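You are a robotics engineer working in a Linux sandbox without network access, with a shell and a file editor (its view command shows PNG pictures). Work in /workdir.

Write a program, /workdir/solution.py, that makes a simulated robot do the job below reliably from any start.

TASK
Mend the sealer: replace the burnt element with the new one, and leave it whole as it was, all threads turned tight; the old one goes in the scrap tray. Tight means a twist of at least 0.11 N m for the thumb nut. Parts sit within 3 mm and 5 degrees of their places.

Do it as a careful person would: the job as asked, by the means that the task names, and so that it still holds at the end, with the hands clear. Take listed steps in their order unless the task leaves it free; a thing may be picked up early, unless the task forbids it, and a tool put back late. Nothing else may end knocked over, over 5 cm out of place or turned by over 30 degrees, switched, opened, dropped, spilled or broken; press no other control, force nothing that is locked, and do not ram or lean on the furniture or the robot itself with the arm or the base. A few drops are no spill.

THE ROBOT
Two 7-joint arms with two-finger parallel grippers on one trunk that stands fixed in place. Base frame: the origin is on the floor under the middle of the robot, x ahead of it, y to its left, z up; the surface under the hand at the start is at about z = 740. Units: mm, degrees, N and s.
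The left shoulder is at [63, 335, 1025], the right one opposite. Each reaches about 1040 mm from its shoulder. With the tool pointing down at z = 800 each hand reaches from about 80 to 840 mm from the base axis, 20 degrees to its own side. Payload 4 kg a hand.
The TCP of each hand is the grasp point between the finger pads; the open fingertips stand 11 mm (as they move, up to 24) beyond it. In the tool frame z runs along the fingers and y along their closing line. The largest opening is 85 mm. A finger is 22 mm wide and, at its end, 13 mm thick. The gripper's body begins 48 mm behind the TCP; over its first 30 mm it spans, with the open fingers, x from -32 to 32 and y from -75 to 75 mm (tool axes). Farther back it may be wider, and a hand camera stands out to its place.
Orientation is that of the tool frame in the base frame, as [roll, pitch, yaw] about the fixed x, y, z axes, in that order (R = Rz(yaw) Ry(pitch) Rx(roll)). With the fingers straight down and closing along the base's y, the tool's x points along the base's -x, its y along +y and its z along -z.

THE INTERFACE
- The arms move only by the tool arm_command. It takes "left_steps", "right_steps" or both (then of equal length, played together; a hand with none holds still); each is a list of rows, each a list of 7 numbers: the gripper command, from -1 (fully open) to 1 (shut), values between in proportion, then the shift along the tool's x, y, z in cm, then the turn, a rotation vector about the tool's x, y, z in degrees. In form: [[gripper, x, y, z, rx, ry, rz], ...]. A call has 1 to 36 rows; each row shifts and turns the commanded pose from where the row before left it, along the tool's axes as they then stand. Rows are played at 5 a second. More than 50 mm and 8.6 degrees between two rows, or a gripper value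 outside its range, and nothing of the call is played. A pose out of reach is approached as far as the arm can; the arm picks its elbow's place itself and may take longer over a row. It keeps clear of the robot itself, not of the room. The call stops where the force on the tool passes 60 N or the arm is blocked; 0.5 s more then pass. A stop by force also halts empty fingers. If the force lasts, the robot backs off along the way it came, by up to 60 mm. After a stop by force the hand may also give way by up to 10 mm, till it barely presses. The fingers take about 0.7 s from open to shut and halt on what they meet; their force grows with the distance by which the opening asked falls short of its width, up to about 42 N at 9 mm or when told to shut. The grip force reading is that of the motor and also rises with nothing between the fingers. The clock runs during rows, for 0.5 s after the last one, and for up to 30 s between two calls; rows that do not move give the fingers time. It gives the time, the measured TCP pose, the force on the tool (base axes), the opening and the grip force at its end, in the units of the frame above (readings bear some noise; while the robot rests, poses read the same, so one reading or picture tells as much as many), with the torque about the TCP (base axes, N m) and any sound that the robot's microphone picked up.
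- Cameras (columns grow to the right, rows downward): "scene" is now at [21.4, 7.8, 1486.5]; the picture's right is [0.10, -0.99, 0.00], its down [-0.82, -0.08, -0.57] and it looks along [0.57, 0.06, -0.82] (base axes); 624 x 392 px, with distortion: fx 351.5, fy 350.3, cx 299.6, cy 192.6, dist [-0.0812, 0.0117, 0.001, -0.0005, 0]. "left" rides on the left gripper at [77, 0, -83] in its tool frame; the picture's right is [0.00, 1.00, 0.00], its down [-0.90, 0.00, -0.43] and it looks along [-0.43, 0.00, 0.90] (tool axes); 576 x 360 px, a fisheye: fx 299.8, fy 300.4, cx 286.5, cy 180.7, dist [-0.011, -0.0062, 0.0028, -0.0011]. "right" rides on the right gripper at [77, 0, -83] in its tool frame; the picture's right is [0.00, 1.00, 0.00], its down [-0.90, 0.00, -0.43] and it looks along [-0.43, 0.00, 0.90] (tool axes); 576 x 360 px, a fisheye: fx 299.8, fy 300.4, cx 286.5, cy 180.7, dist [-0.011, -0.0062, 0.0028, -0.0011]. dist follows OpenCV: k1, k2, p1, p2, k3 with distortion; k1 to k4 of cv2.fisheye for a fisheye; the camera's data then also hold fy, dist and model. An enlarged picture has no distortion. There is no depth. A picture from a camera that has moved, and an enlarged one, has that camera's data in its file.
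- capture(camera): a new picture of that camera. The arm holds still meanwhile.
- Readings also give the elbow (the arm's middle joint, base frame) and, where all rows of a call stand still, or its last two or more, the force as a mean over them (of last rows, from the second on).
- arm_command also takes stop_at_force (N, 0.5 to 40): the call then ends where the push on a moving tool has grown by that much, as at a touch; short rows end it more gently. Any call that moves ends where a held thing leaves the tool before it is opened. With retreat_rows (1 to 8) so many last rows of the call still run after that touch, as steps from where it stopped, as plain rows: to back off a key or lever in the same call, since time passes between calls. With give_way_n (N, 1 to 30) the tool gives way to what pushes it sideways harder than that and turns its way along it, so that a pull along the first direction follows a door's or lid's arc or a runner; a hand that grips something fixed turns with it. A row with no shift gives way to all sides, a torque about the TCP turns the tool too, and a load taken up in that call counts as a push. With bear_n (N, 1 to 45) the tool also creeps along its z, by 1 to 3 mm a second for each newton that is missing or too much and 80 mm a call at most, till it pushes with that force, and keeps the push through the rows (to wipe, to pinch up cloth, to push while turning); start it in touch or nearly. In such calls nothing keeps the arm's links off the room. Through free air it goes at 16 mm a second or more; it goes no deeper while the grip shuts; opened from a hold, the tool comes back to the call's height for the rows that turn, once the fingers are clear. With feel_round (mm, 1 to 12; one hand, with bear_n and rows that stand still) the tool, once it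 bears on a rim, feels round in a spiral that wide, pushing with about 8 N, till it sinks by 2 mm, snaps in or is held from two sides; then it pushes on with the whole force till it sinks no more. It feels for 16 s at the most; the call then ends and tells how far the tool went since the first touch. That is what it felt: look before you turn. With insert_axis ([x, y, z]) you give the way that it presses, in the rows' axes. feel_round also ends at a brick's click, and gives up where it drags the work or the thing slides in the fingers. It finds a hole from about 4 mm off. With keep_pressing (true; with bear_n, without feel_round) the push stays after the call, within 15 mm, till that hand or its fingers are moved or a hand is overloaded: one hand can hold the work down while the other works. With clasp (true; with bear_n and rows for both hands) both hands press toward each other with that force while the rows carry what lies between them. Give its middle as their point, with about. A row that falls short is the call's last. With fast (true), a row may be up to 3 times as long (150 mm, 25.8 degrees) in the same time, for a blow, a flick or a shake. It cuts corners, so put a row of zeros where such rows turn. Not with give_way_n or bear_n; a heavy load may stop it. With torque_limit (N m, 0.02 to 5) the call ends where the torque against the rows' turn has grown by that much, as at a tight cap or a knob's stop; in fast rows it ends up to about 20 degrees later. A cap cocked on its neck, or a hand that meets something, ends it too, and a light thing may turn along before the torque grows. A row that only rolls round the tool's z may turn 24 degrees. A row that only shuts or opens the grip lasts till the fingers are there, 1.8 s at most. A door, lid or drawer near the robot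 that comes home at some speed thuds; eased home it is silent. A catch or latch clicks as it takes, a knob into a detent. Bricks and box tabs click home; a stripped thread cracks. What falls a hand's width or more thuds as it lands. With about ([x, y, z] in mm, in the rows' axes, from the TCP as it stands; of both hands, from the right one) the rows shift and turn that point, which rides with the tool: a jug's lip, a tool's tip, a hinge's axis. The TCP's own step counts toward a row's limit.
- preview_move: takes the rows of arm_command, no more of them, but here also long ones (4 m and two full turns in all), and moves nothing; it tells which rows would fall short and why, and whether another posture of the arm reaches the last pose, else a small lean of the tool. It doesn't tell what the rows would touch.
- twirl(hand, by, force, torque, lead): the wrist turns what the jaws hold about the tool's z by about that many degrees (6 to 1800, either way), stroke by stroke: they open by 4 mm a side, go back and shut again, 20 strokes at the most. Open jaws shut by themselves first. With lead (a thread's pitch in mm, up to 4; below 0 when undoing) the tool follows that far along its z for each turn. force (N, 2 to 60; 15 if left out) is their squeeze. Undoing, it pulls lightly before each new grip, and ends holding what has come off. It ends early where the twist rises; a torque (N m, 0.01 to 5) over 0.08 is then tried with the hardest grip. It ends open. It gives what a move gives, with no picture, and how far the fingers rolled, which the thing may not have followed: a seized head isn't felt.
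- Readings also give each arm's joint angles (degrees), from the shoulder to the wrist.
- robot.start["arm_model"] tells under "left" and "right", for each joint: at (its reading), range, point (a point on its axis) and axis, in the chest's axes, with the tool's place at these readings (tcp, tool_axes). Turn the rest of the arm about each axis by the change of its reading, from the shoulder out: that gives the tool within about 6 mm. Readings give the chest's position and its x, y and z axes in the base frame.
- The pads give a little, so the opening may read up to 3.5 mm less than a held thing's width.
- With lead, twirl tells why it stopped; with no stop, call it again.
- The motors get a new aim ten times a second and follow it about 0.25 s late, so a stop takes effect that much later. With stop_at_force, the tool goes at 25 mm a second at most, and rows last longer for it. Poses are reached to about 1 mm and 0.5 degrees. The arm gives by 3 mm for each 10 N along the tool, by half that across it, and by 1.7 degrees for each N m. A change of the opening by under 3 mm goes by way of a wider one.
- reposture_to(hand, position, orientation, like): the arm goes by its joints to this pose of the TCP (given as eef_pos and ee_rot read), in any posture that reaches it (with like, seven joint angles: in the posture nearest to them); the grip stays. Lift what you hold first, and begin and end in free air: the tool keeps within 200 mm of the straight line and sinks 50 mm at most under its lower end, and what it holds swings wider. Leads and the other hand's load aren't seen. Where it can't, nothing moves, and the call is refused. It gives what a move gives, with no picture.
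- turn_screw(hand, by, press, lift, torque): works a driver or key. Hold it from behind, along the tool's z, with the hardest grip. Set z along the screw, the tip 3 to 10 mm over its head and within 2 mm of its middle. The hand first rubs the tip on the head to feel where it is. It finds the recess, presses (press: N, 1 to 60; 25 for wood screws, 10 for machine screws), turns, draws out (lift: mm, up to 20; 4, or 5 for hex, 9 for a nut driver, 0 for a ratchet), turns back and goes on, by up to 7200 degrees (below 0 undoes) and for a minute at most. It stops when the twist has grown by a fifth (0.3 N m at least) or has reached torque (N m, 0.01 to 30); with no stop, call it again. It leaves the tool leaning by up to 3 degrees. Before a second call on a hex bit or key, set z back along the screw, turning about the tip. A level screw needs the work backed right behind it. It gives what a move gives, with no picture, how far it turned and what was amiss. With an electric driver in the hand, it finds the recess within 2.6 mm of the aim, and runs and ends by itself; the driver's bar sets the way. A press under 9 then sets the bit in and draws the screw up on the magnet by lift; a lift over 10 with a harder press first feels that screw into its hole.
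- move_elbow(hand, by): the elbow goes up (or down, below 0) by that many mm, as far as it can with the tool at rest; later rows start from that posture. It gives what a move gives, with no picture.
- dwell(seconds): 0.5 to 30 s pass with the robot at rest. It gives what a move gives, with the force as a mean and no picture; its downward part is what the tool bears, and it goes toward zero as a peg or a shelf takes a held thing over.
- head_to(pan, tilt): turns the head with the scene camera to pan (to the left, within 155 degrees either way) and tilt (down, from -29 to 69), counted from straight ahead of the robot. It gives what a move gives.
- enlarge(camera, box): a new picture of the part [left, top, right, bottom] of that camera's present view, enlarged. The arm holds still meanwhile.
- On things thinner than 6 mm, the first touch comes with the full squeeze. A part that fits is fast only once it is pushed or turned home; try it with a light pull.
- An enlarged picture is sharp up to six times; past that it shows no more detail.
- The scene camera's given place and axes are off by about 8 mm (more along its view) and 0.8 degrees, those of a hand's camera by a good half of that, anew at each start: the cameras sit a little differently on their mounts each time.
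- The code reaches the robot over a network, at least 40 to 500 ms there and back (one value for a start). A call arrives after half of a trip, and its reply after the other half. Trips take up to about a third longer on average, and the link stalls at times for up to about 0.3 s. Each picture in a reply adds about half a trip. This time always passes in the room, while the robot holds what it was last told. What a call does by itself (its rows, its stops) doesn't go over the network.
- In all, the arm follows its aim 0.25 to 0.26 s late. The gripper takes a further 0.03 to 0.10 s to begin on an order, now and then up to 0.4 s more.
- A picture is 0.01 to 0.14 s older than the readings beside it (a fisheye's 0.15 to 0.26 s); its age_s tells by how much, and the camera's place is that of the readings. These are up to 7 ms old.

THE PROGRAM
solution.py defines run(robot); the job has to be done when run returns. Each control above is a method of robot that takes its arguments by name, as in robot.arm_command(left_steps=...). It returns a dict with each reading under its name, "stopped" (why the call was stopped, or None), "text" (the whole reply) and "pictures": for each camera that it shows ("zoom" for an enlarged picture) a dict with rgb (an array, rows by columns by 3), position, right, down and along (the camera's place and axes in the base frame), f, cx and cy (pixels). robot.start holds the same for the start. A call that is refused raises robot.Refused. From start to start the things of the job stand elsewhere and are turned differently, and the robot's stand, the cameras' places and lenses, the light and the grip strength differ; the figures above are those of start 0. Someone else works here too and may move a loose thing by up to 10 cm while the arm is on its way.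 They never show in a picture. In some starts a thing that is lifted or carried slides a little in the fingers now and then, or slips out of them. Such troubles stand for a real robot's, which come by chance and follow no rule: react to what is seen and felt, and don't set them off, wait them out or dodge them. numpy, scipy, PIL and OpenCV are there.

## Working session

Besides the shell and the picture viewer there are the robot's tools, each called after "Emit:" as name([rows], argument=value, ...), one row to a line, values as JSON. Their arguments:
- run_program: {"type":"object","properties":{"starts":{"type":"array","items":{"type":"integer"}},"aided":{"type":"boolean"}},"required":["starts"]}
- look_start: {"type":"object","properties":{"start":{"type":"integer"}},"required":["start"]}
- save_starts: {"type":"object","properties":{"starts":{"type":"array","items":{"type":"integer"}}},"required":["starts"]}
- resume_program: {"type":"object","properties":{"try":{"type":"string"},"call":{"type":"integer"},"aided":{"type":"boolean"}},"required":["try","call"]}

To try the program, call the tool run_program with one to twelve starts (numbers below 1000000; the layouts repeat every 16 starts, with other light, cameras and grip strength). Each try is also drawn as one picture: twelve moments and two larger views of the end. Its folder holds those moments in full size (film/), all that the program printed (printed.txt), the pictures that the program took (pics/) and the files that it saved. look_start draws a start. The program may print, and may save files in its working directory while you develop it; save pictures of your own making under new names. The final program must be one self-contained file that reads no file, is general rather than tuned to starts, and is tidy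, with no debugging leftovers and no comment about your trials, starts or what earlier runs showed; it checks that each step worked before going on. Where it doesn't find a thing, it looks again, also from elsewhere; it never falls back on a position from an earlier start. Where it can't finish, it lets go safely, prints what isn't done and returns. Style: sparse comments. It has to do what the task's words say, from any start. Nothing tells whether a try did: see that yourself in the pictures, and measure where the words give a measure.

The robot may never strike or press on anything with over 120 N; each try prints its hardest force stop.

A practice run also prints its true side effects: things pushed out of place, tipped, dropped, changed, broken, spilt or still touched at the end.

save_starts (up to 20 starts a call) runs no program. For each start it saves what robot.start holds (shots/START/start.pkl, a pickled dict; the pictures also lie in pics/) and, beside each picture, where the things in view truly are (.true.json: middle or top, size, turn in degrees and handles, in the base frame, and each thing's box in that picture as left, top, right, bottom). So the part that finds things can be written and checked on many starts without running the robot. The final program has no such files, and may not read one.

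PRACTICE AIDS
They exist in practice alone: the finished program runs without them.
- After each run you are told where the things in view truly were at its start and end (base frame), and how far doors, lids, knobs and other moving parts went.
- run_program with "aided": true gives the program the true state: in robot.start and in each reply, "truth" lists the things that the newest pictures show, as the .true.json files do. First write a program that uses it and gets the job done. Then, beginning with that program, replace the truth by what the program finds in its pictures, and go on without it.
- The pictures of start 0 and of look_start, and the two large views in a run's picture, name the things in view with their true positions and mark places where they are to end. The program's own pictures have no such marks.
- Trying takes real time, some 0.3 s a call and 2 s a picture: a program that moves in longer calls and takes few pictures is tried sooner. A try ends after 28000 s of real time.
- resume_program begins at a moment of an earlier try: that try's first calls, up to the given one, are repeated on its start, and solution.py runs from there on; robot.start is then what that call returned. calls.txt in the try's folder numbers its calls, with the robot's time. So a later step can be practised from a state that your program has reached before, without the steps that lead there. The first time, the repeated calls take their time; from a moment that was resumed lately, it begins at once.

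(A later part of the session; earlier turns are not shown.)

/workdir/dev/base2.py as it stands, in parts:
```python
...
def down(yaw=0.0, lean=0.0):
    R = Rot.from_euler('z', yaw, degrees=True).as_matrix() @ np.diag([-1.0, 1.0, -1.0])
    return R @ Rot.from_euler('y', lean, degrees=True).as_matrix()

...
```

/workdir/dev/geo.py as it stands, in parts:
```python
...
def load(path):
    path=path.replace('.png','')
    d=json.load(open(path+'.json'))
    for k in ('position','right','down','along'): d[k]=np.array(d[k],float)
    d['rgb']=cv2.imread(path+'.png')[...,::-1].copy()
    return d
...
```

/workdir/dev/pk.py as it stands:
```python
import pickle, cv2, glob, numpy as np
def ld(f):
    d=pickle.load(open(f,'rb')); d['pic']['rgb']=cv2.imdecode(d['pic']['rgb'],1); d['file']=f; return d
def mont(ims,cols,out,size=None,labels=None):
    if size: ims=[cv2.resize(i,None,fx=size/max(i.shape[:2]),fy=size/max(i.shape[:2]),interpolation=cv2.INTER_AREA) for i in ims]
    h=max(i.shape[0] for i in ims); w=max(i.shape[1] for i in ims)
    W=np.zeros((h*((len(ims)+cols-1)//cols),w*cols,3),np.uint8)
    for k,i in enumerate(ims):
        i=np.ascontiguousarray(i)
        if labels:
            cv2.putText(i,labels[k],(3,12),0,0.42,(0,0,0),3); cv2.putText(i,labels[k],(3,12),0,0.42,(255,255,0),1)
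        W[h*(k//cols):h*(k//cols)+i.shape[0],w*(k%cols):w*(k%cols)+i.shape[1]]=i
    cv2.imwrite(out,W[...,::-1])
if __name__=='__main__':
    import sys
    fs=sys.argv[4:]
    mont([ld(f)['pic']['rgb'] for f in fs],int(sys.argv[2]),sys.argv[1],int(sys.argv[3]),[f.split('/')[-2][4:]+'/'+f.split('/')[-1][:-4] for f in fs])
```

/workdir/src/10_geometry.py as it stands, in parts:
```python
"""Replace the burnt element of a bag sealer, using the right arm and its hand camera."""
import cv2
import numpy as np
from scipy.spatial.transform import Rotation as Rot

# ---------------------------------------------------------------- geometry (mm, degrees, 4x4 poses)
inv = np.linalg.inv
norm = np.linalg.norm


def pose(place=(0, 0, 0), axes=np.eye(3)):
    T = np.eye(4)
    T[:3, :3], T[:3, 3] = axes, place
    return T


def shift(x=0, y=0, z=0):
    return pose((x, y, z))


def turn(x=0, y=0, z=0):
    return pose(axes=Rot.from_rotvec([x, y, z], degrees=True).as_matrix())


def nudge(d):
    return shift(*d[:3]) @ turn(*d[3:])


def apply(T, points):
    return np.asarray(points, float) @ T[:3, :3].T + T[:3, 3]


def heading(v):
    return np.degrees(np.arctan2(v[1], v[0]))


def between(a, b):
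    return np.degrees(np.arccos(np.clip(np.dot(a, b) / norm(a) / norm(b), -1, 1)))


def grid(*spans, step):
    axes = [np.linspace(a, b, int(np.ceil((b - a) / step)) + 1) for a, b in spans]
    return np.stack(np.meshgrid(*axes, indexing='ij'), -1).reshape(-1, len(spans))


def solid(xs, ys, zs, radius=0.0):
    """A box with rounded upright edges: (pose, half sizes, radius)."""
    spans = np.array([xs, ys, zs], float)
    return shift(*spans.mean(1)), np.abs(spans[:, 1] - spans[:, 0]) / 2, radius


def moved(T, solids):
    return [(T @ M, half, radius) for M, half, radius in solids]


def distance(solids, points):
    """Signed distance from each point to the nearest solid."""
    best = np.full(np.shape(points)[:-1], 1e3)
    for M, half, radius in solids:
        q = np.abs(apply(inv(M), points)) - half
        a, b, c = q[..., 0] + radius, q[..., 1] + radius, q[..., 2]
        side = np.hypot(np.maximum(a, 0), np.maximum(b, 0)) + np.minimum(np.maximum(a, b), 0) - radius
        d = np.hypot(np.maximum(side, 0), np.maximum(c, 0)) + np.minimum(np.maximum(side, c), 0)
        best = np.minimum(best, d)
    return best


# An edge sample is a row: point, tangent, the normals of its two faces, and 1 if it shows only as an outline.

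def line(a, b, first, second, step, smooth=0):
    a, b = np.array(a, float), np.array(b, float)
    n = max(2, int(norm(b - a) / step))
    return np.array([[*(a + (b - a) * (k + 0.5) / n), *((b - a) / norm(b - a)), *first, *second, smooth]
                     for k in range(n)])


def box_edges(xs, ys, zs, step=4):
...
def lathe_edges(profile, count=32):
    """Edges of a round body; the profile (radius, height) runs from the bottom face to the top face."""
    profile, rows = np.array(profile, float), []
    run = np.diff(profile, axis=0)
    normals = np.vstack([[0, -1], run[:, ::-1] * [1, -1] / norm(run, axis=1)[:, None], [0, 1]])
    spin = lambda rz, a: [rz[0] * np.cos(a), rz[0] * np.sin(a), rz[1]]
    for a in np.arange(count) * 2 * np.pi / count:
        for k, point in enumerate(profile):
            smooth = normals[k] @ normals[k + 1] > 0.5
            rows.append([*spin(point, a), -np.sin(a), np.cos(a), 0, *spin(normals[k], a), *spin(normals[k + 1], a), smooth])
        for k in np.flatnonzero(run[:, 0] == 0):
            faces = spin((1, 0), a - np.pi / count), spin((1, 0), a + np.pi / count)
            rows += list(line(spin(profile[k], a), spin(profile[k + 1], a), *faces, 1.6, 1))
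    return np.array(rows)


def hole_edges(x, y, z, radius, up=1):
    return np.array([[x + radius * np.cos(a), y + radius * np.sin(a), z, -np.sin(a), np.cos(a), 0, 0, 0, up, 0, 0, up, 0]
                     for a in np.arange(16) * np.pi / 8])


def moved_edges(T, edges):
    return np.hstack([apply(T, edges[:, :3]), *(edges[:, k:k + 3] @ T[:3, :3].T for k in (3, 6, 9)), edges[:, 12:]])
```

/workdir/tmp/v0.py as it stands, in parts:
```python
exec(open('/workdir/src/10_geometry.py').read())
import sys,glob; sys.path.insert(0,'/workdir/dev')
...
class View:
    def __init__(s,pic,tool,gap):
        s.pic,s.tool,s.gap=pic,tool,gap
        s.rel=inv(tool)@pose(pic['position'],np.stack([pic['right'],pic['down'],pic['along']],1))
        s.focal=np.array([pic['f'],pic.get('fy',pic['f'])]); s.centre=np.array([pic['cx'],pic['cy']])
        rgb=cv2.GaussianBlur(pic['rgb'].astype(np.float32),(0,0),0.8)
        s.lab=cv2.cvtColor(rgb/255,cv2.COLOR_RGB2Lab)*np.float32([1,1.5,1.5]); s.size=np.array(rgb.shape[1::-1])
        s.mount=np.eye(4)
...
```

View /workdir/tmp/a.png

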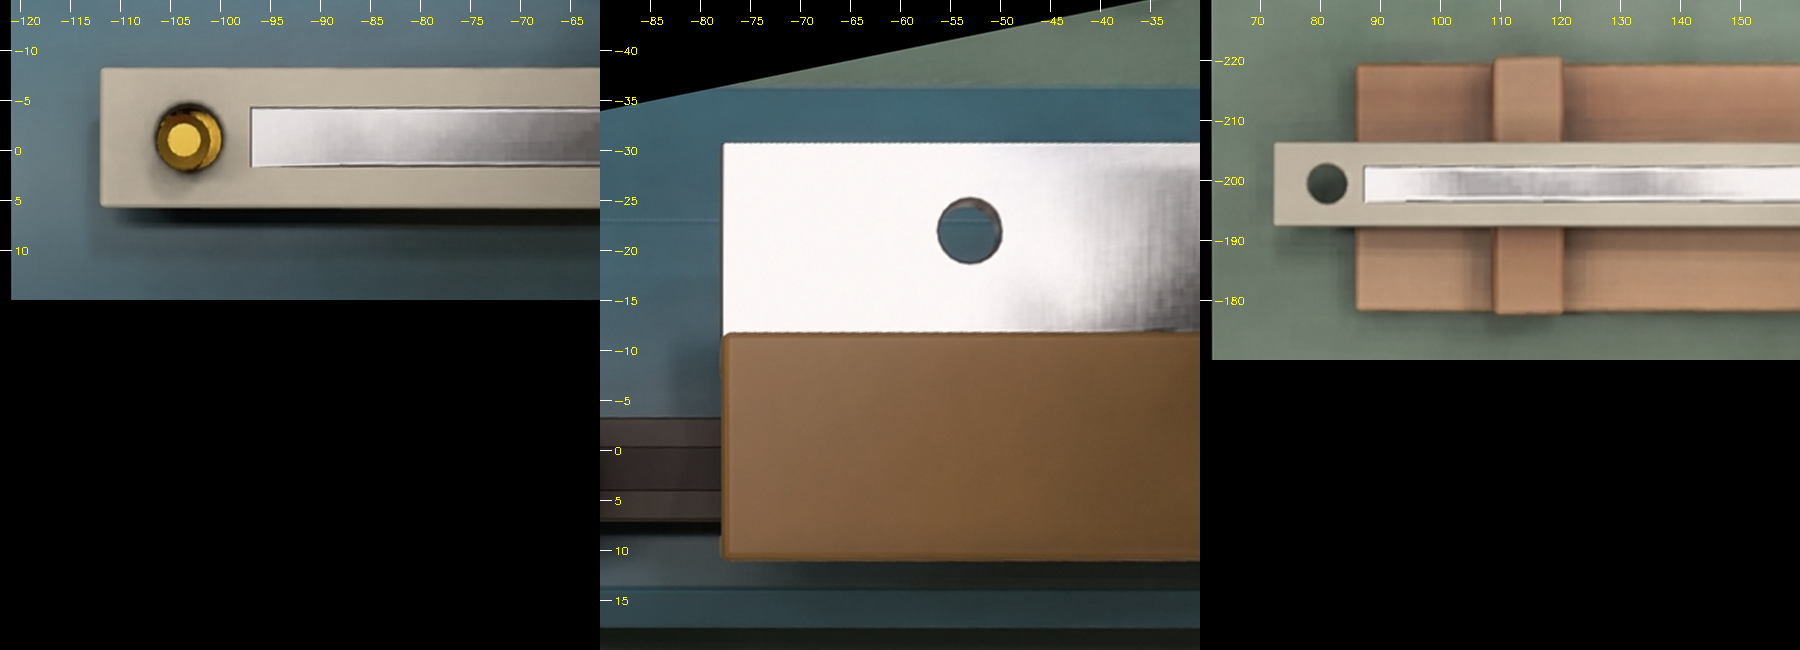

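View /workdir/tmp/b.png

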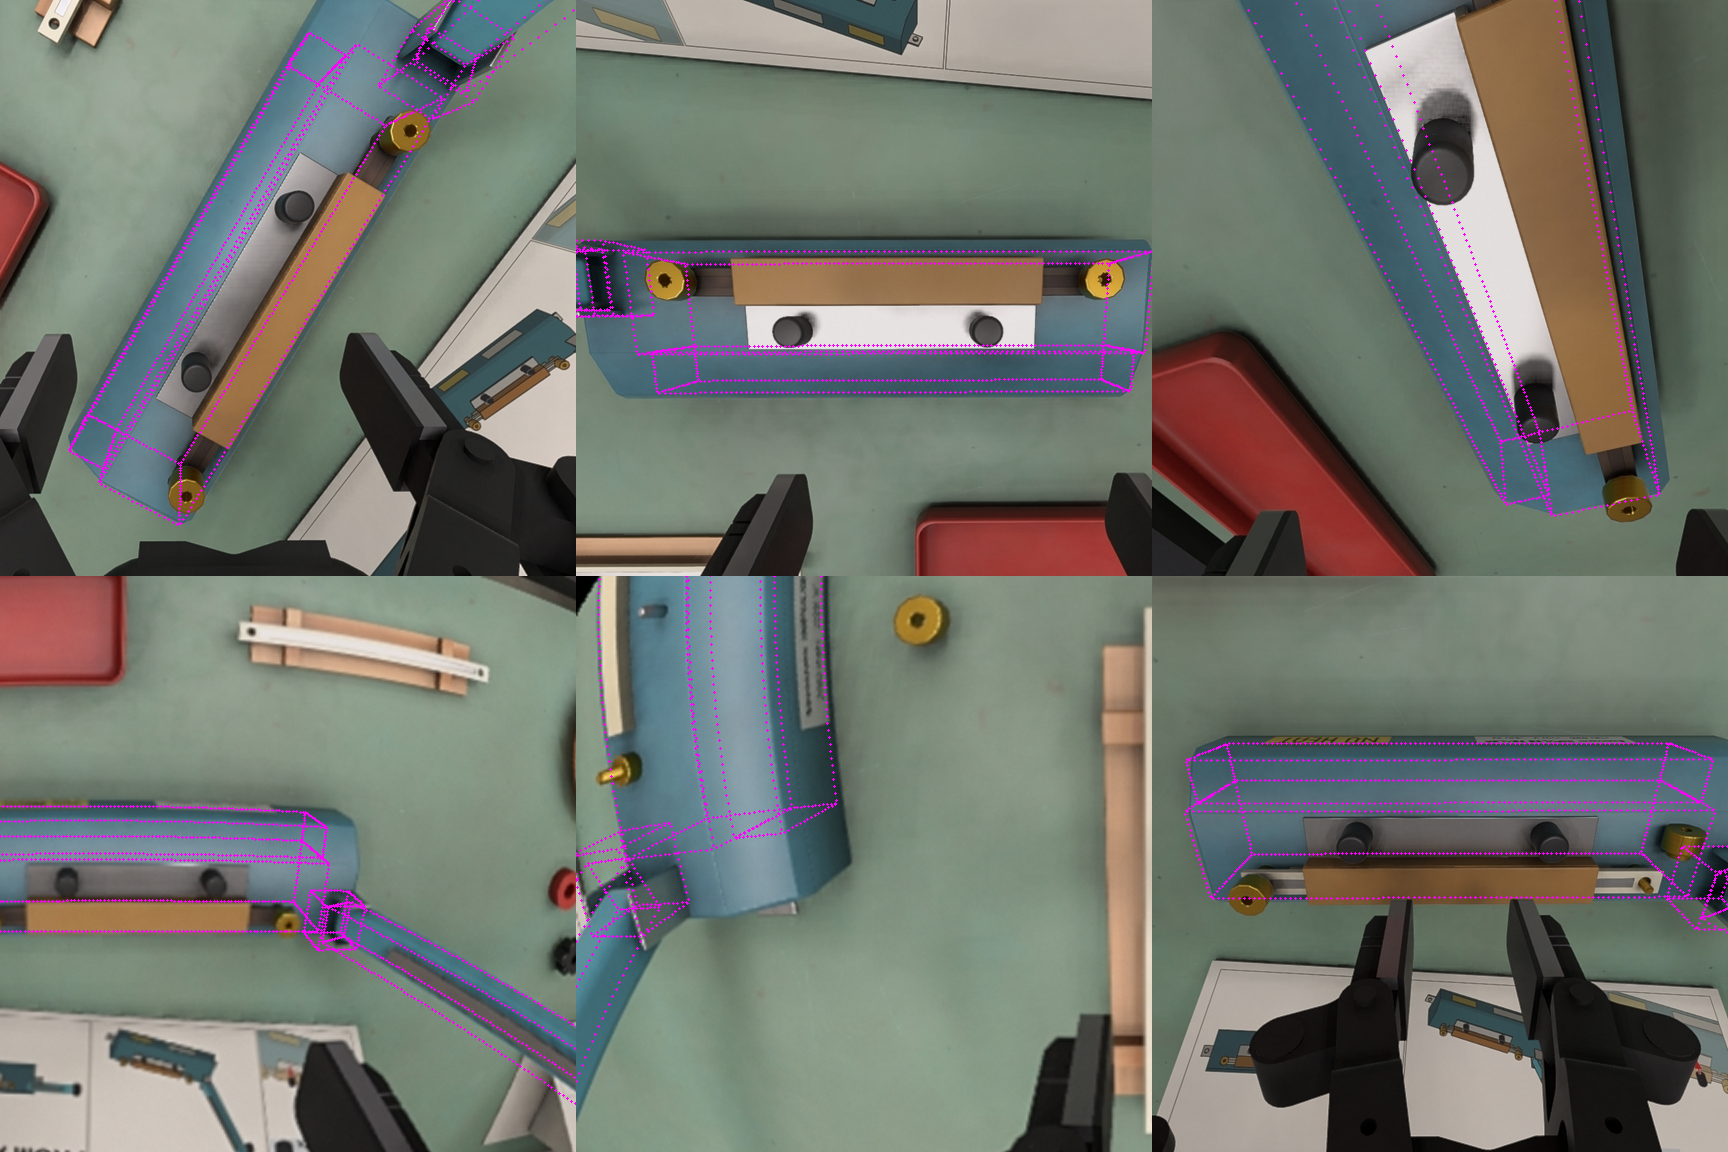

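```bash
cd /workdir; grep -h LOST runs/008*/printed.txt | cut -c1-260
python - <<'E'
s=open('/workdir/src/10_geometry.py').read()
s=s.replace('''"""Replace the burnt element of a bag sealer, using the right arm and its hand camera."""
import cv2
import numpy as np
from scipy.spatial.transform import Rotation as Rot
''','''"""Mend the sealer: strip it, swap the burnt element for the new one and build it up again."""
import functools

import cv2
import numpy as np
from scipy.spatial import cKDTree
from scipy.spatial.transform import Rotation as Rot
''')
s=s.replace('''norm = np.linalg.norm
''','''norm = np.linalg.norm
UP = np.array([0.0, 0.0, 1.0])
DOWN = np.diag([-1.0, 1.0, -1.0, 1.0])
''')
s=s.replace('''def apply(T, points):''','''def down(yaw, lean=0):
    """Fingers down. At yaw 0 the hand camera is on the robot's side; a positive lean raises it."""
    return turn(z=yaw) @ DOWN @ turn(y=lean)


def placed(T, place):
    return pose(place, T[:3, :3])


def raised(T, height):
    return shift(z=height) @ T


def swung(T, axis, to):
    """T turned about its own origin by the least angle that brings the axis to the given direction."""
    return pose(T[:3, 3], Rot.align_vectors([to], [axis])[0].as_matrix() @ T[:3, :3])


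def apart(A, B):
    return norm(A[:2, 3] - B[:2, 3])


def apply(T, points):''')
s=s.replace('''def distance(solids, points):''','''def skin(solids, step):
    points = []
    for M, half, _ in solids:
        cloud = grid(*zip(-half, half), step=step)
        points.append(apply(M, cloud[(np.abs(cloud) > half - 1e-6).any(1)]))
    return np.vstack(points)


def distance(solids, points):''')
s=s.replace('''# An edge sample is a row: point, tangent, the normals of its two faces, and 1 if it shows only as an outline.
''','''# An edge sample is a row: point, tangent, the normals of its two faces, and its sort.
SHARP, OUTLINE, BLANK = 0, 1, 2

''').replace('smooth=0):','sort=SHARP):').replace('*first, *second, smooth]','*first, *second, sort]')
s=s.replace('''            smooth = normals[k] @ normals[k + 1] > 0.5
''','''            sort = OUTLINE if normals[k] @ normals[k + 1] > 0.5 else SHARP
''').replace('*spin(normals[k + 1], a), smooth])','*spin(normals[k + 1], a), sort])').replace('*faces, 1.6, 1))','*faces, 1.6, OUTLINE))')
s=s[:s.index('def hole_edges')]+'''def ring_edges(x, y, z, radius, sort=SHARP):
    """A circle on a part's top (z > 0) or bottom face."""
    face = UP * np.sign(z)
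    return np.array([[x + radius * np.cos(a), y + radius * np.sin(a), z, -np.sin(a), np.cos(a), 0, *face, *face, sort]
                     for a in np.arange(16) * np.pi / 8])


'''+s[s.index('def moved_edges'):]
open('/workdir/src/10_geometry.py','w').write(s)
E
cat > src/20_models.py <<'E'


# ---------------------------------------------------------------- models

class Kind:
    """A sort of thing. Its origin is its middle; long things lie along y.

    Probes are (points, colours, +1 or -1): where these colours are or are not to be seen.
    """

    def __init__(self, solids, edges, probes, width=0, depth=0, small=False):
        self.solids, self.edges, self.probes = solids, edges, probes
        self.width, self.depth, self.small = width, depth, small
        self.skin = skin(solids, 6)
        self.colours = probes[0][1]


def dots(xs, ys, z):
    return np.array([[x, y, z] for x in xs for y in ys], float)


def bar_probes(half_width, half_length, z, colours):
    along = np.linspace(4 - half_length, half_length - 4, 14)
    across = np.array([-0.7, 0, 0.7]) * half_width
    return [(dots(across, along, z), colours, 1),
            (dots([-half_width - 5, half_width + 5], along, z), colours, -1),
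            (dots(across, [-half_length - 4, half_length + 4], z), colours, -1),
            (dots(across[::2], [2 - half_length, half_length - 2], z), colours, 1)]


def small_kind(profile, marks, colour):
    ball = grid((-1, 1), (-1, 1), (-1, 1), step=1)
    ball = ball / np.maximum(norm(ball, axis=1), 1)[:, None]
    radius = max(r for r, _ in profile)
    solids = [solid((-r, r), (-r, r), (z, top), r) for (r, z), (s, top) in zip(profile, profile[1:]) if r >= s]
    probes = [(ball * 6.5, (colour,), 1), (ball[ball.any(1)] * 16, (colour,), -1)]
    return Kind(solids, np.vstack([lathe_edges(profile), *marks]), probes, 2 * radius, 5.3, True)


def element_kind(colours):
    size = (-7, 7), (-113, 113), (-2, 2)
    holes = [ring_edges(0, y, z, 3.5) for y in (-104, 104) for z in (-2, 2)]
    strip = [line((x, -98, z), (x, 98, z), z * UP, z * UP, 5, sort)
             for x in (-3, 3) for z, sort in ((2, SHARP), (-2, BLANK))]
    return Kind([solid(*size)], np.vstack([box_edges(*size), *holes, *strip]), bar_probes(7, 113, 1, colours), 14, 1.2)


def cover_kind():
    hood, plate = ((-11.5, 11.5), (-78, 78), (-7.5, 7.5)), ((-34.5, -11.5), (-78, 78), (-7.5, -4.5))
    holes = [moved_edges(shift(z=-5.5), ring_edges(-24.5, y, 1, 3.4)) for y in (-50, 50)]
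    shiny = dots([-31, -22], np.linspace(-70, 70, 8), -4.5), ('pale', 'black', 'brown'), 1
    return Kind([solid(*hood), solid(*plate)], np.vstack([box_edges(*hood), box_edges(*plate), *holes]),
                bar_probes(11.5, 78, 6, ('orange',)) + [shiny], 23, 2.3)


NUT = small_kind([(6, -7.5), (6, -3.5), (9.3, -3.5), (9.3, 7.5)],
                 [ring_edges(0, 0, 7.5, 3.2), ring_edges(0, 0, -7.5, 4)], 'gold')
CLIP = small_kind([(8, -9), (8, 7), (7.4, 8.4), (6, 9)],
                  [ring_edges(0, 0, 9, 3.8, BLANK), ring_edges(0, 0, -9, 3.8)], 'black')
OLD, NEW, COVER = element_kind(('brown', 'black')), element_kind(('pale',)), cover_kind()
TRAY = Kind([solid((-45, 45), (-135, 135), (-12, -8))]
            + [solid((40 * s, 46 * s), (-135, 135), (-12, 13)) for s in (-1, 1)]
            + [solid((-45, 45), (130 * s, 136 * s), (-12, 13)) for s in (-1, 1)], None, bar_probes(45, 135, 11, ('red',)))

# The sealer's frame: origin on the table under the middle of the element, x to its back, y to its lever.
NUT_SEATS = [shift(0, y, 77.5) for y in (-104, 104)]
CLIP_SEATS = [shift(-25, y, 70) for y in (-50, 50)]
ELEMENT_SEAT, COVER_SEAT = shift(0, 0, 68), shift(-0.5, 0, 65.5)
TABLE_HEIGHT = 740
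TABLE = solid((-2000, 2000), (-2000, 2000), (-500, 0))
BEHIND = moved(shift(x=60) @ turn(y=20), [solid((0, 200), (-260, 260), (0, 290))])
HOUSING = [solid((-38, 20), (-141, 172), (0, 58)), solid((-52, -38), (-141, 172), (0, 55)),
           solid((-68, -52), (-141, 172), (0, 47)), solid((-18, 18), (143, 172), (58, 92)),
           *moved(shift(0, 144, 90) @ turn(x=-24), [solid((-14, 14), (-3, 24), (-10, 300))]),
           solid((-5.5, 5.5), (-110, 110), (58, 66)),
           *(solid((-2.5, 2.5), (y - 2.5, y + 2.5), (58, 77)) for y in (-104, 104)),
           *(solid((-27.5, -22.5), (y - 2.5, y + 2.5), (58, 75)) for y in (-50, 50))]


def sealer_kind():
    parts = [(COVER_SEAT, COVER)] + [(T, NUT) for T in NUT_SEATS] + [(T, CLIP) for T in CLIP_SEATS]
    probes = [(apply(COVER_SEAT, points), *rest) for points, *rest in COVER.probes[:3]]
    for seats, kind in ((NUT_SEATS, NUT), (CLIP_SEATS, CLIP)):
        probes.append((np.vstack([apply(T, kind.probes[0][0]) for T in seats]), kind.colours, 1))
    probes.append((dots([-55, -44], np.linspace(-130, 130, 10), 50), ('teal',), 1))
    return Kind(sum((moved(T, kind.solids) for T, kind in parts), moved(ELEMENT_SEAT, OLD.solids)),
                np.vstack([moved_edges(T, kind.edges) for T, kind in parts]), probes)


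SEALER = sealer_kind()
CAMERA = shift(77, 0, -83)
TIP = 24


def finger_solids(gap):
    tip = np.sqrt(57.15 ** 2 - (gap / 2 - 5.3) ** 2) - 57.15 + TIP if gap > 50 else TIP
    links = [(11, 13, 20, 0), (14, 21, 38, 20), (20, 34, 58, 38)]
    return [solid((-x, x), (s * gap / 2, s * min(gap / 2 + y, 75)), (tip - far, tip - near))
            for x, y, far, near in links for s in (-1, 1)]


@functools.lru_cache(None)
def hand_points(gap):
    body = [solid((-20, 20), (-68, 68), (-48, -34)), solid((-33, 33), (-75, 75), (-90, -48)),
            solid((33, 97), (-16, 16), (-110, -66)), solid((-66, 85), (-50, 50), (-190, -90)),
            solid((-50, 50), (-50, 50), (-330, -190))]
    return np.vstack([skin(finger_solids(gap)[:2], 4.5), skin(finger_solids(gap)[2:], 8), skin(body, 18)])
E
cat > src/30_vision.py <<'E'


# ---------------------------------------------------------------- vision

# Colours as runs of (log red/green, log blue/green, log brightness), counted from the table's.
SHADES = dict(
    table=[(0, 0, -1.0), (0, 0, 0.25)],
    teal=[(-0.3, 0.22, -1.0), (-0.28, 0.22, -0.3), (-0.04, 0.17, 0.15)],
    red=[(0.55, 0.06, 0.1), (1.15, 0, -0.2), (0.85, 0, -1.1)],
    orange=[(0.35, -0.22, 0.25), (0.42, -0.36, -0.2), (0.38, -0.28, -1.0)],
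    wood=[(0.28, -0.07, 0.3), (0.4, -0.13, -0.35)],
    gold=[(0.15, -0.3, 0.4), (0.38, -0.9, 0), (0.42, -0.7, -0.8), (0.12, -0.35, -1.2), (0.12, -0.45, -0.4)],
    black=[(0.14, 0.12, -0.5), (0.1, 0.1, -2.2)],
    brown=[(0.27, 0.03, -0.45), (0.27, 0.03, -1.4)],
    pale=[(0.13, 0.11, -0.35), (0.13, 0.11, 0.6), (0.18, 0.01, 0.3), (0.18, 0.01, -0.2)])
SHADE_STEP = np.array([0.025, 0.025, 0.1])
SHADE_LOW = np.array([-0.6, -1.2, -2.4])
SHADE_COUNT = np.array([80, 68, 34])


@functools.lru_cache(None)
def colour_table():
    runs = [(k, np.linspace(a, b, 12)) for k, run in enumerate(SHADES.values()) for a, b in zip(run, run[1:])]
    tree = cKDTree(np.vstack([points for _, points in runs]) / SHADE_STEP)
    cells = np.stack(np.indices(SHADE_COUNT), -1) + SHADE_LOW / SHADE_STEP
    return np.repeat([k for k, _ in runs], 12)[tree.query(cells)[1]]


class View:
    """A hand camera's picture. The mount corrects the camera's stated place on the hand."""

    def __init__(self, picture, tool, gap, mount, tint=None):
        self.tool, self.gap, self.mount = tool, gap, mount
        axes = np.stack([picture['right'], picture['down'], picture['along']], 1)
        self.stated = inv(tool @ CAMERA) @ pose(picture['position'], axes)
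        self.focal = np.array([picture['f'], picture.get('fy', picture['f'])])
        self.centre = np.array([picture['cx'], picture['cy']])
        self.fisheye = [*picture['dist'][::-1], 1] if picture.get('model') == 'fisheye' else None
        rgb = cv2.GaussianBlur(picture['rgb'].astype(np.float32), (0, 0), 0.6 if self.fisheye else 0.9)
        self.size = np.array(rgb.shape[1::-1])
        self.lab = cv2.cvtColor(rgb / 255, cv2.COLOR_RGB2Lab) * np.float32([1, 1.5, 1.5])
        log = np.log(rgb + 8)
        shade = np.dstack([log[..., 0] - log[..., 1], log[..., 2] - log[..., 1], log.max(2)])
        if tint is None:
            green = (shade[..., 0] < -0.04) & (shade[..., 0] > -0.25) & (np.abs(shade[..., 1] + 0.14) < 0.1)
            tint = np.median(shade[green], axis=0) if green.any() else np.array([-0.1, -0.14, 5.3])
        self.tint = tint
        cell = np.clip(np.round((shade - tint - SHADE_LOW) / SHADE_STEP), 0, SHADE_COUNT - 1).astype(int)
        self.classes = colour_table()[cell[..., 0], cell[..., 1], cell[..., 2]]
        self.hidden = np.zeros(rgb.shape[:2], np.uint8)
        for link in moved(tool, finger_solids(gap) + [solid((-30, 30), (-75, 75), (-60, -48))]):
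            outline = cv2.convexHull(self.pixels(skin([link], 12)).clip(-5000, 5000).astype(np.int32))
            cv2.fillConvexPoly(self.hidden, outline, 1)
        self.maps = {}

    def eye(self, mount=None):
        return self.tool @ CAMERA @ (self.mount if mount is None else mount) @ self.stated

    def pixels(self, points, mount=None):
        q = apply(inv(self.eye(mount)), points)
        if self.fisheye:
            r = norm(q[..., :2], axis=-1) + 1e-9
            angle = np.arctan2(r, q[..., 2])
            scale = angle * np.polyval(self.fisheye, np.minimum(angle, 1.3) ** 2) / r
        else:
            scale = 1 / np.maximum(q[..., 2], 1)
        return self.centre + self.focal * q[..., :2] * scale[..., None]

    def rays(self, pixels):
        q = (pixels - self.centre) / self.focal
        if self.fisheye:
            r = angle = norm(q, axis=-1) + 1e-9
            for _ in range(4):
                angle = np.minimum(r / np.polyval(self.fisheye, angle ** 2), 1.4)
            q = q * (np.tan(angle) / r)[:, None]
        rays = np.c_[q, np.ones(len(q))] @ self.eye()[:3, :3].T
        return rays / norm(rays, axis=1)[:, None]

    def mask(self, colours):
        return np.isin(self.classes, [list(SHADES).index(c) for c in colours]) & (self.hidden == 0)

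    def sample(self, image, points):
        """The image's values at the points, and 0 outside it."""
        u, v = np.moveaxis(np.round(self.pixels(points)).astype(int), -1, 0)
        inside = (u >= 0) & (v >= 0) & (u < self.size[0]) & (v < self.size[1])
        return image[v * inside, u * inside] * inside

    def match(self, colours, points):
        """+1 where the points show these colours, -1 where they show others, 0 where they can't be seen."""
        if colours not in self.maps:
            signed = (2 * self.mask(colours).astype(np.float32) - 1) * (1 - self.hidden)
            self.maps[colours] = cv2.GaussianBlur(signed, (0, 0), self.focal[0] / 400)
        return self.sample(self.maps[colours], points)

    def visible(self, edges, solids):
        sight = self.eye()[:3, 3] - edges[:, :3]
        sight /= norm(sight, axis=1)[:, None]
        first, second = (sight * edges[:, 6:9]).sum(1) > 0, (sight * edges[:, 9:12]).sum(1) > 0
        facing = np.where(edges[:, 12] == OUTLINE, first != second, first | second)
        k = np.flatnonzero(facing & (self.sample(1 - self.hidden, edges[:, :3]) > 0))
        ways = edges[k, None, :3] + sight[k, None] * np.geomspace(1, 110, 22)[:, None]
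        return k[distance(solids, ways).min(1, initial=0) > -0.3]

    def find_edges(self, edges, reach):
        """For each sample: the nearest clear edge across it, its normal, pixels per mm, and its strength."""
        uv = self.pixels(edges[:, :3])
        along = self.pixels(edges[:, :3] + 0.1 * edges[:, 3:6]) - uv
        along /= norm(along, axis=1)[:, None] + 1e-9
        normal = along[:, ::-1] * [1, -1]
        scale = self.focal[0] / norm(edges[:, :3] - self.eye()[:3, 3], axis=1)[:, None]
        width = np.maximum(reach * scale, 1.2)
        pitch = np.maximum(width / 12, 0.5)
        offsets, half = pitch * np.arange(-24, 25), np.maximum(np.maximum(pitch, 0.1 * scale), 0.8)
        step = 0
        for aside in (-1, 0, 1):
            base = uv + aside * along * np.maximum(0.25 * scale, 1)
            for sign in (-1, 1):
                at = base[:, None] + normal[:, None] * (offsets + sign * half)[..., None]
                step = step + sign / 3 * cv2.remap(self.lab, at.astype(np.float32), None, cv2.INTER_LINEAR,
                                                   borderMode=cv2.BORDER_REPLICATE)
        step = norm(step, axis=2)
        before, here, after = step[:, :-2], step[:, 1:-1], step[:, 2:]
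        merit = ((here >= before) & (here > after)) * np.sqrt(here) * np.exp(-0.5 * (offsets[:, 1:-1] / width) ** 2)
        best = np.arange(len(edges)), merit.argmax(1)
        a, b, c = before[best], here[best], after[best]
        offset = offsets[:, 1:-1][best] + pitch[:, 0] * np.clip(0.5 * (a - c) / (a - 2 * b + c - 1e-6), -0.5, 0.5)
        return uv + normal * offset[:, None], normal, np.minimum(scale[:, 0], 4), np.minimum(b / 4, 1) ** 2


def colour_score(views, kind, T, nudges=np.zeros((1, 6))):
    turns = Rot.from_rotvec(nudges[:, 3:], degrees=True).as_matrix()
    total = 0
    for points, colours, sign in kind.probes:
        points = apply(T, points @ turns.transpose(0, 2, 1) + nudges[:, None, :3])
        total = total + sign * sum(view.match(colours, points).mean(1) for view in views)
    return total / len(views) / len(kind.probes)


def match_colours(views, kind, T, spread):
    """Coarse pose by a shrinking random search round T. Returns it with its score (1 at best)."""
    random, spread = np.random.default_rng(0), np.array(spread, float)
    mean, sigma = np.zeros(6), spread
    for _ in range(14):
        nudges = mean + sigma * random.standard_normal((400, 6))
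        score = colour_score(views, kind, T, nudges) - 0.005 * ((nudges / (spread + 1e-9)) ** 2).sum(1)
        best = nudges[np.argsort(-score)[:25]]
        mean, sigma = best.mean(0), 0.8 * best.std(0) + 0.25 * sigma
    return T @ nudge(mean), colour_score(views, kind, T @ nudge(mean))[0]


def match_edges(views, kind, T, freedom, axes=None, others=(), reaches=(2, 1.2, 0.7, 0.4), mount_freedom=(0,) * 6):
    """Fine pose by least squares on edges. Returns it with the share of its edges that were found.

    The freedoms are the spreads allowed along and about the axes (the thing's own if none are given).
    """
    frame = T if axes is None else placed(axes, T[:3, 3])
    local, mount = inv(frame) @ T, views[0].mount
    sigma, x = np.array([*freedom, *mount_freedom], float), np.zeros(12)
    free = np.flatnonzero(sigma)

    def misses(x):
        T, M = frame @ nudge(x[:6]) @ local, mount @ nudge(x[6:])
        return np.concatenate([((view.pixels(apply(T, kind.edges[k, :3]), M) - uv) * normal).sum(1) / scale
                               for view, k, uv, normal, scale, _ in found])

    for reach in reaches:
        edges, solids = moved_edges(T, kind.edges), moved(T, kind.solids) + list(others)
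        seen = [(view, view.visible(edges, solids)) for view in views]
        found = [(view, k, *view.find_edges(edges[k], reach)) for view, k in seen if len(k)]
        if sum(len(k) for _, k in seen) < 15:
            return T, 0.0
        strength = np.concatenate([f[5] for f in found])
        blank = np.concatenate([kind.edges[f[1], 12] == BLANK for f in found])
        miss = misses(x)
        slope = np.stack([(misses(x + 0.01 * np.eye(12)[k]) - miss) / 0.01 for k in free], 1)
        change = np.zeros(len(free))
        for limit in np.array([1, 0.5, 0.5, 0.5]) * reach:
            weight = 4 * strength * ~blank / (1 + ((miss + slope @ change) / limit) ** 2) ** 2
            change = -np.linalg.solve(slope.T @ (slope * weight[:, None]) + np.diag(sigma[free] ** -2),
                                      slope.T @ (weight * miss) + x[free] / sigma[free] ** 2)
        x[free] += change
        T = frame @ nudge(x[:6]) @ local
        for view in views:
            view.mount = mount @ nudge(x[6:])
    hit = strength * np.exp(-0.5 * (misses(x) / np.where(blank, 0.8, 0.35)) ** 2)
    return T, float(hit[~blank].mean() - 2 * hit[blank].sum() / len(hit))


def levelled(T, kind):
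    """The nearest attitude in which the thing rests on a flat surface."""
    if kind.small and abs(T[2, 2]) < 0.7:
        return swung(T, T[:3, 2], T[:3, 2] * [1, 1, 0])
    axis = T[:3, 0] if not kind.small and abs(T[2, 0]) > abs(T[2, 2]) else T[:3, 2]
    return swung(T, axis, UP * np.sign(axis[2]))


def recognise(views, kind, guess, others=()):
    """The thing's pose near the guess, from two close views, in whichever attitude fits best; or None."""
    spread = (9, 9, 9, 0, 0, 0) if kind.small else (6, 12, 8, 4, 0, 3)
    T, score = match_colours(views, kind, guess, spread)
    if score < 0.2:
        return None
    if kind.small:
        turns = [turn(), turn(x=180)] + [turn(z=a) @ turn(y=90) for a in range(0, 360, 30)]
        starts, freedom = [placed(R, T[:3, 3]) for R in turns], (2, 2, 2, 8, 8, 0)
    else:
        T = pose(T[:3, 3]) @ turn(z=heading(T[:3, 1]) - 90) @ turn(x=90 - between(T[:3, 1], UP))
        turns = [turn(), turn(x=180)] + ([] if kind is COVER else [turn(y=90), turn(y=-90)])
        if kind is COVER and guess[2, 2] < 0:
            T = T @ turn(z=180)
        starts = [T @ R @ shift(z=z) for R in turns for z in (0, -3, 3)]
        freedom = (2, 3, 3, 2, 6, 1)
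    fits = [match_edges(views, kind, start, freedom, others=others) for start in starts]
    expected = lambda T: 0.06 * (between(T[:3, 2], guess[:3, 2]) < 40)
    T, quality = max(fits, key=lambda fit: fit[1] + expected(fit[0]))
    flat, flat_quality = match_edges(views, kind, levelled(T, kind), (2, 2, 2, 0, 0, 3), np.eye(4), others, (1, 0.6, 0.4))
    if flat_quality > quality - 0.04:
        T, quality = flat, flat_quality
    return T if quality > 0.3 else None


def sightings(view, kind, ground, height):
    """Rough poses of all that looks like this kind in a wide view, resting on the ground solids, with scores."""
    count, labels = cv2.connectedComponents(view.mask(kind.colours).astype(np.uint8))
    eye, found = view.eye()[:3, 3], []
    size = np.ptp(kind.probes[0][0], axis=0)[1] + 6
    for label in np.flatnonzero(np.bincount(labels.ravel(), minlength=count)[1:] >= 12) + 1:
        pixels = np.argwhere(labels == label)[:, ::-1]
        rays = view.rays(pixels[::len(pixels) // 400 + 1])
        way = eye + rays.mean(0) * np.arange(60, 1000, 2.0)[:, None]
        hits = way[distance(ground, way) < height]
        if not len(hits) or rays[:, 2].max() > -0.2:
            continue
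        blob = (eye + rays * ((hits[0, 2] - eye[2]) / rays[:, 2:]))[:, :2]
        axis = np.linalg.eigh(np.cov(blob.T))[1][:, 1]
        if not 0.3 * size < np.ptp(blob @ axis) < (3 if kind.small else 1.6) * size:
            continue
        seed = shift(*blob.mean(0), hits[0, 2]) @ turn(z=heading(axis) - 90)
        if kind is SEALER:
            seed = raised(seed, -height)
        spread = (4, 4, 0, 0, 0, 0) if kind.small else (5, 25, 4, 2 * (kind not in (SEALER, TRAY)), 0, 3)
        ways = (0, 180) if kind in (SEALER, COVER) else (0,)
        found.append(max((match_colours([view], kind, seed @ turn(z=a), spread) for a in ways), key=lambda f: f[1]))
    return sorted(found, key=lambda f: -f[1])
E
cat > tmp/lib.py <<'E'
import sys,glob,pickle,time; sys.path.insert(0,'/workdir/dev')
for f in sorted(glob.glob('/workdir/src/[123]*.py')): exec(open(f).read())
from pk import ld,mont
np.set_printoptions(precision=2,suppress=True,linewidth=200)
M={k[-10:]:v for k,v in pickle.load(open('/workdir/tmp/mounts.pkl','rb')).items()}; TINT={}
def view(f):
    d=ld(f); run=f.split('/')[-2]; key=run[-10:]
    if run not in TINT:
        e=ld(glob.glob('/workdir/runs/%s/v001*'%run)[0]); TINT[run]=View(e['pic'],pose(e['p'],e['R']),e['gap'],np.eye(4)).tint
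    v=View(d['pic'],pose(d['p'],d['R']),d['gap'],M.get(key,np.eye(4)),TINT[run]); v.truth=d['truth']; v.tag=d['tag']; v.rgb=d['pic']['rgb']; return v
def centre(run):
    t=ld(glob.glob(run+'/v001*')[0])['truth']; return np.array([x for x in t if x['name']=='burnt element'][0]['centre'])*[1,1,0]+[0,0,740]
PAL=np.array([(90,160,90),(0,120,200),(230,0,0),(255,130,0),(240,180,150),(255,255,0),(0,0,0),(110,50,20),(255,255,255)],np.uint8)
def cls(v): return (PAL[v.classes]*(1-.6*v.hidden[...,None])+60*v.hidden[...,None]).astype(np.uint8)
def draw(v,kind,T,k=1.,im=None):
    im=cv2.resize(v.rgb if im is None else im,None,fx=k,fy=k,interpolation=cv2.INTER_CUBIC)
    if kind.edges is None: P=apply(T,kind.probes[0][0])
    else: E=moved_edges(T,kind.edges); P=E[v.visible(E,moved(T,kind.solids)),:3]
    for u in (v.pixels(P)+.5)*k-.5: cv2.circle(im,tuple((u*16).round().astype(int)),14,(255,0,255),-1,cv2.LINE_AA,4)
    return im
E
cat > tmp/v5.py <<'E'
exec(open('/workdir/tmp/lib.py').read())
for run in sorted(glob.glob('/workdir/runs/008*')):
    v=view(glob.glob(run+'/v001*')[0]); C=centre(run); t=time.time(); print(run[-7:],v.tint)
    for n,k,g,h in (('S',SEALER,[TABLE],72),('tray',TRAY,[TABLE],12),('new',NEW,[TABLE],16),('cover',COVER,[TABLE]+HOUSING[:1],12),('nut',NUT,[TABLE]+HOUSING,8),('clip',CLIP,[TABLE]+HOUSING,8)):
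        print('  ',n,[((T[:3,3]-C).round().astype(int).tolist(),round(heading(T[:3,0])),round(float(s),2)) for T,s in sightings(v,k,moved(shift(*C),g),h)[:4]],round(time.time()-t,1))
fs=[glob.glob('/workdir/runs/%s*.pkl'%n)[0] for n in '008_start9/v001 008_start4/v001 008_start1/v021 008_start9/v037 008_start4/v035 008_start1/v039 008_start9/v002 008_start1/v005 008_start4/v007 009_start2/v007 009_start2/v026 008_start9/v036'.split()]
mont([cls(view(f))[:400] for f in fs],3,'tmp/a.png')
E
python tmp/v5.py
```

```text
LOST t 526.2 [ 486.6 -120.2  859.6] [-178.5, 0.2, -90.1] F [-1.3 -0.3 -0.6] Tz 0.0 gap 0.0 gf 33.3 j7 -116.9 ['stops so far: 1, the hardest at 60 N']
LOST t 520.2 [ 375.3 -171.6  859.8] [179.5, 0.1, -90.0] F [0.6 0.6 0.2] Tz 0.0 gap 0.1 gf 29.7 j7 -116.5 ['stops so far: 1, the hardest at 61 N']
LOST t 467.6 [ 526.2 -219.4  779.2] [176.2, -0.2, -90.1] F [ 0.3  0.2 -0.5] Tz 0.02 gap 0.0 gf 25.5 j7 -105.2 ['stopped in row 4 (right hand): the held thing left the tool;']
LOST t 101.7 [533.3  39.3 858.2] [-179.7, -0.2, -90.3] F [-0.9 -0.6  0. ] Tz 0.0 gap 0.0 gf 31.9 j7 -104.1 ['stopped in row 8 (right hand): the held thing left the tool;']
_start0 [-0.12 -0.12  5.3 ]
   S [([-2, 0, 0], 0, 0.8), ([-220, 160, -1], 1, -0.26)] 1.0
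   tray [([-198, -146, 11], 0, 1.0)] 1.1
   new [([-200, 186, 14], 0, 0.92), ([121, -174, 14], -8, 0.46), ([-1, -18, 16], 0, 0.42), ([30, -716, 11], 77, 0.35)] 2.2
   cover [([-4, 2, 67], -1, 0.75), ([-224, 194, 10], 180, 0.36)] 2.7
   nut [([-4, -103, 84], 86, 0.81), ([-2, 531, 7], -18, 0.54)] 2.9
   clip [([-33, 46, 79], 6, 0.73), ([-33, -50, 80], -8, 0.72), ([-372, 462, 8], 40, 0.54), ([63, 520, 8], -24, 0.52)] 3.6
_start1 [-0.15 -0.13  5.47]
   S [([-1, 0, 0], 0, 1.0)] 0.6
   tray [([-193, -147, 9], 1, 0.72)] 0.7
   new [([-201, 185, 15], 0, 0.72), ([-13, 32, 14], 0, 0.45), ([248, 592, 14], -26, 0.43), ([-286, -511, 13], -1, 0.38)] 1.9
   cover [([0, 1, 64], -1, 0.99)] 2.1
   nut [([-1, -103, 85], 73, 0.84), ([-1, 104, 84], 124, 0.8), ([-9, 538, 7], -13, 0.51)] 2.4
   clip [([-27, -50, 82], -13, 0.79), ([-30, 45, 82], 0, 0.78), ([227, -761, 7], -20, 0.52), ([58, 517, 7], -21, 0.51)] 3.8
start12 [-0.1  -0.12  5.32]
   S [([-2, -1, 1], 0, 0.84), ([-196, 364, 0], 81, -0.29)] 1.0
   tray [([-198, -146, 12], 0, 0.99)] 1.1
   new [([-198, 186, 15], 0, 0.92), ([7, 37, 13], 1, 0.44), ([-175, -352, 14], 92, 0.35), ([153, -747, 15], 3, 0.22)] 2.2
   cover [([-1, 0, 65], -2, 0.87), ([-273, 452, 9], -98, 0.02)] 2.7
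   nut [([-5, -103, 85], 84, 0.82), ([-11, 534, 7], -19, 0.48)] 2.8
   clip [([-34, 47, 78], -8, 0.72), ([-35, -51, 79], -20, 0.7), ([64, 519, 8], -33, 0.51), ([-23, -381, 7], 88, 0.47)] 3.9
start14 [-0.11 -0.19  5.34]
   S [([-6, -2, 2], 0, 0.89), ([131, 537, 0], 156, 0.11), ([163, 558, -4], 163, -0.02), ([-192, 343, 0], -84, -0.09)] 2.6
   tray [([-200, -146, 11], 0, 1.0), ([-119, -795, 10], 81, 0.1)] 2.9
   new [([-201, 185, 14], 0, 0.91), ([-3, 45, 15], 0, 0.44), ([36, -726, 15], 90, 0.3), ([266, 560, 18], -29, 0.29)] 3.9
   cover [([-5, -2, 65], 0, 0.84), ([-225, 163, 11], -179, 0.48), ([-186, 423, 7], -84, 0.01)] 4.8
   nut [([-6, 99, 84], -43, 0.85), ([-6, -106, 83], 107, 0.79), ([-2, 516, 7], -8, 0.46)] 5.0
   clip [([-34, -55, 76], -28, 0.7), ([-35, 43, 76], -13, 0.69), ([-344, 3, 8], 9, 0.61), ([-7, -380, 7], 89, 0.52)] 6.2
_start3 [-0.1  -0.15  5.33]
   S [([-2, -3, -1], 0, 0.65), ([-213, 369, 2], -109, -0.18), ([-229, 166, -1], 0, -0.23)] 1.6
   tray [([-201, -145, 12], 0, 0.99), ([-115, -791, 12], 65, 0.16)] 1.8
   new [([-198, 186, 16], 0, 0.92), ([7, 43, 14], -1, 0.42), ([75, -687, 15], 21, 0.38), ([100, -188, 15], -7, 0.37)] 3.4
   cover [([-5, -1, 68], -2, 0.6), ([-222, 183, 12], 180, 0.43), ([-283, 478, 12], 73, 0.06)] 4.3
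   nut [([-6, -106, 83], 93, 0.76), ([10, 531, 7], -20, 0.53)] 4.5
   clip [([-33, -54, 77], -18, 0.72), ([-447, 438, 8], 8, 0.61), ([-397, 47, 7], 2, 0.57), ([-31, 43, 69], 54, 0.55)] 6.4
_start4 [-0.11 -0.15  5.31]
   S [([-2, -2, 2], -1, 0.94)] 0.8
   tray [([-200, -146, 12], 0, 0.99)] 0.9
   new [([-197, 185, 15], 0, 0.96), ([9, 22, 15], -1, 0.47), ([61, -6, 13], 0, 0.24), ([61, -740, 15], 64, 0.21)] 2.4
   cover [([-2, -2, 67], -1, 0.89)] 2.7
   nut [([-2, 101, 84], 105, 0.79), ([-2, -106, 84], 70, 0.78), ([-5, 534, 7], -36, 0.49)] 2.9
   clip [([-36, -51, 78], 16, 0.7), ([90, 507, 7], 134, 0.54), ([0, -564, 8], 87, 0.53), ([-85, 641, 7], 123, 0.46)] 4.1
_start6 [-0.14 -0.13  5.11]
   S [([-2, 0, 0], 0, 0.99), ([-214, 155, -1], -179, -0.26)] 1.5
   tray [([-200, -145, 12], 0, 0.99)] 1.7
   new [([-200, 185, 16], 0, 0.9), ([-307, 211, 17], 5, 0.42), ([-6, 42, 13], 0, 0.42), ([169, -133, 16], -7, 0.41)] 3.8
   cover [([-3, 0, 67], -1, 0.96), ([-224, 193, 9], 180, 0.31)] 4.6
   nut [([-2, 101, 84], 129, 0.84), ([0, -105, 84], 98, 0.82), ([-2, 534, 7], 1, 0.58)] 5.0
   clip [([-33, 43, 78], 1, 0.71), ([-31, -52, 81], -25, 0.7), ([17, -839, 7], 48, 0.54), ([64, 518, 7], -21, 0.5)] 7.1
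_start9 [-0.12 -0.12  5.  ]
   S [([0, -2, 0], 0, 0.99), ([-234, 344, 2], -70, -0.11)] 1.6
   tray [([-197, -147, 11], 0, 0.9)] 1.8
   new [([-199, 184, 15], 0, 0.95), ([-292, -505, 15], 0, 0.44), ([-12, 31, 14], 1, 0.44), ([262, 589, 12], -26, 0.39)] 4.0
   cover [([0, -2, 63], -1, 0.98), ([-172, 420, 8], -75, -0.08)] 4.9
   nut [([-2, -105, 85], 77, 0.84), ([-1, 101, 85], 123, 0.81), ([7, 526, 8], -15, 0.52)] 5.2
   clip [([-29, -52, 83], -18, 0.79), ([-29, 46, 80], -2, 0.7), ([224, -766, 8], 40, 0.57), ([81, 510, 8], -21, 0.49)] 8.3
```

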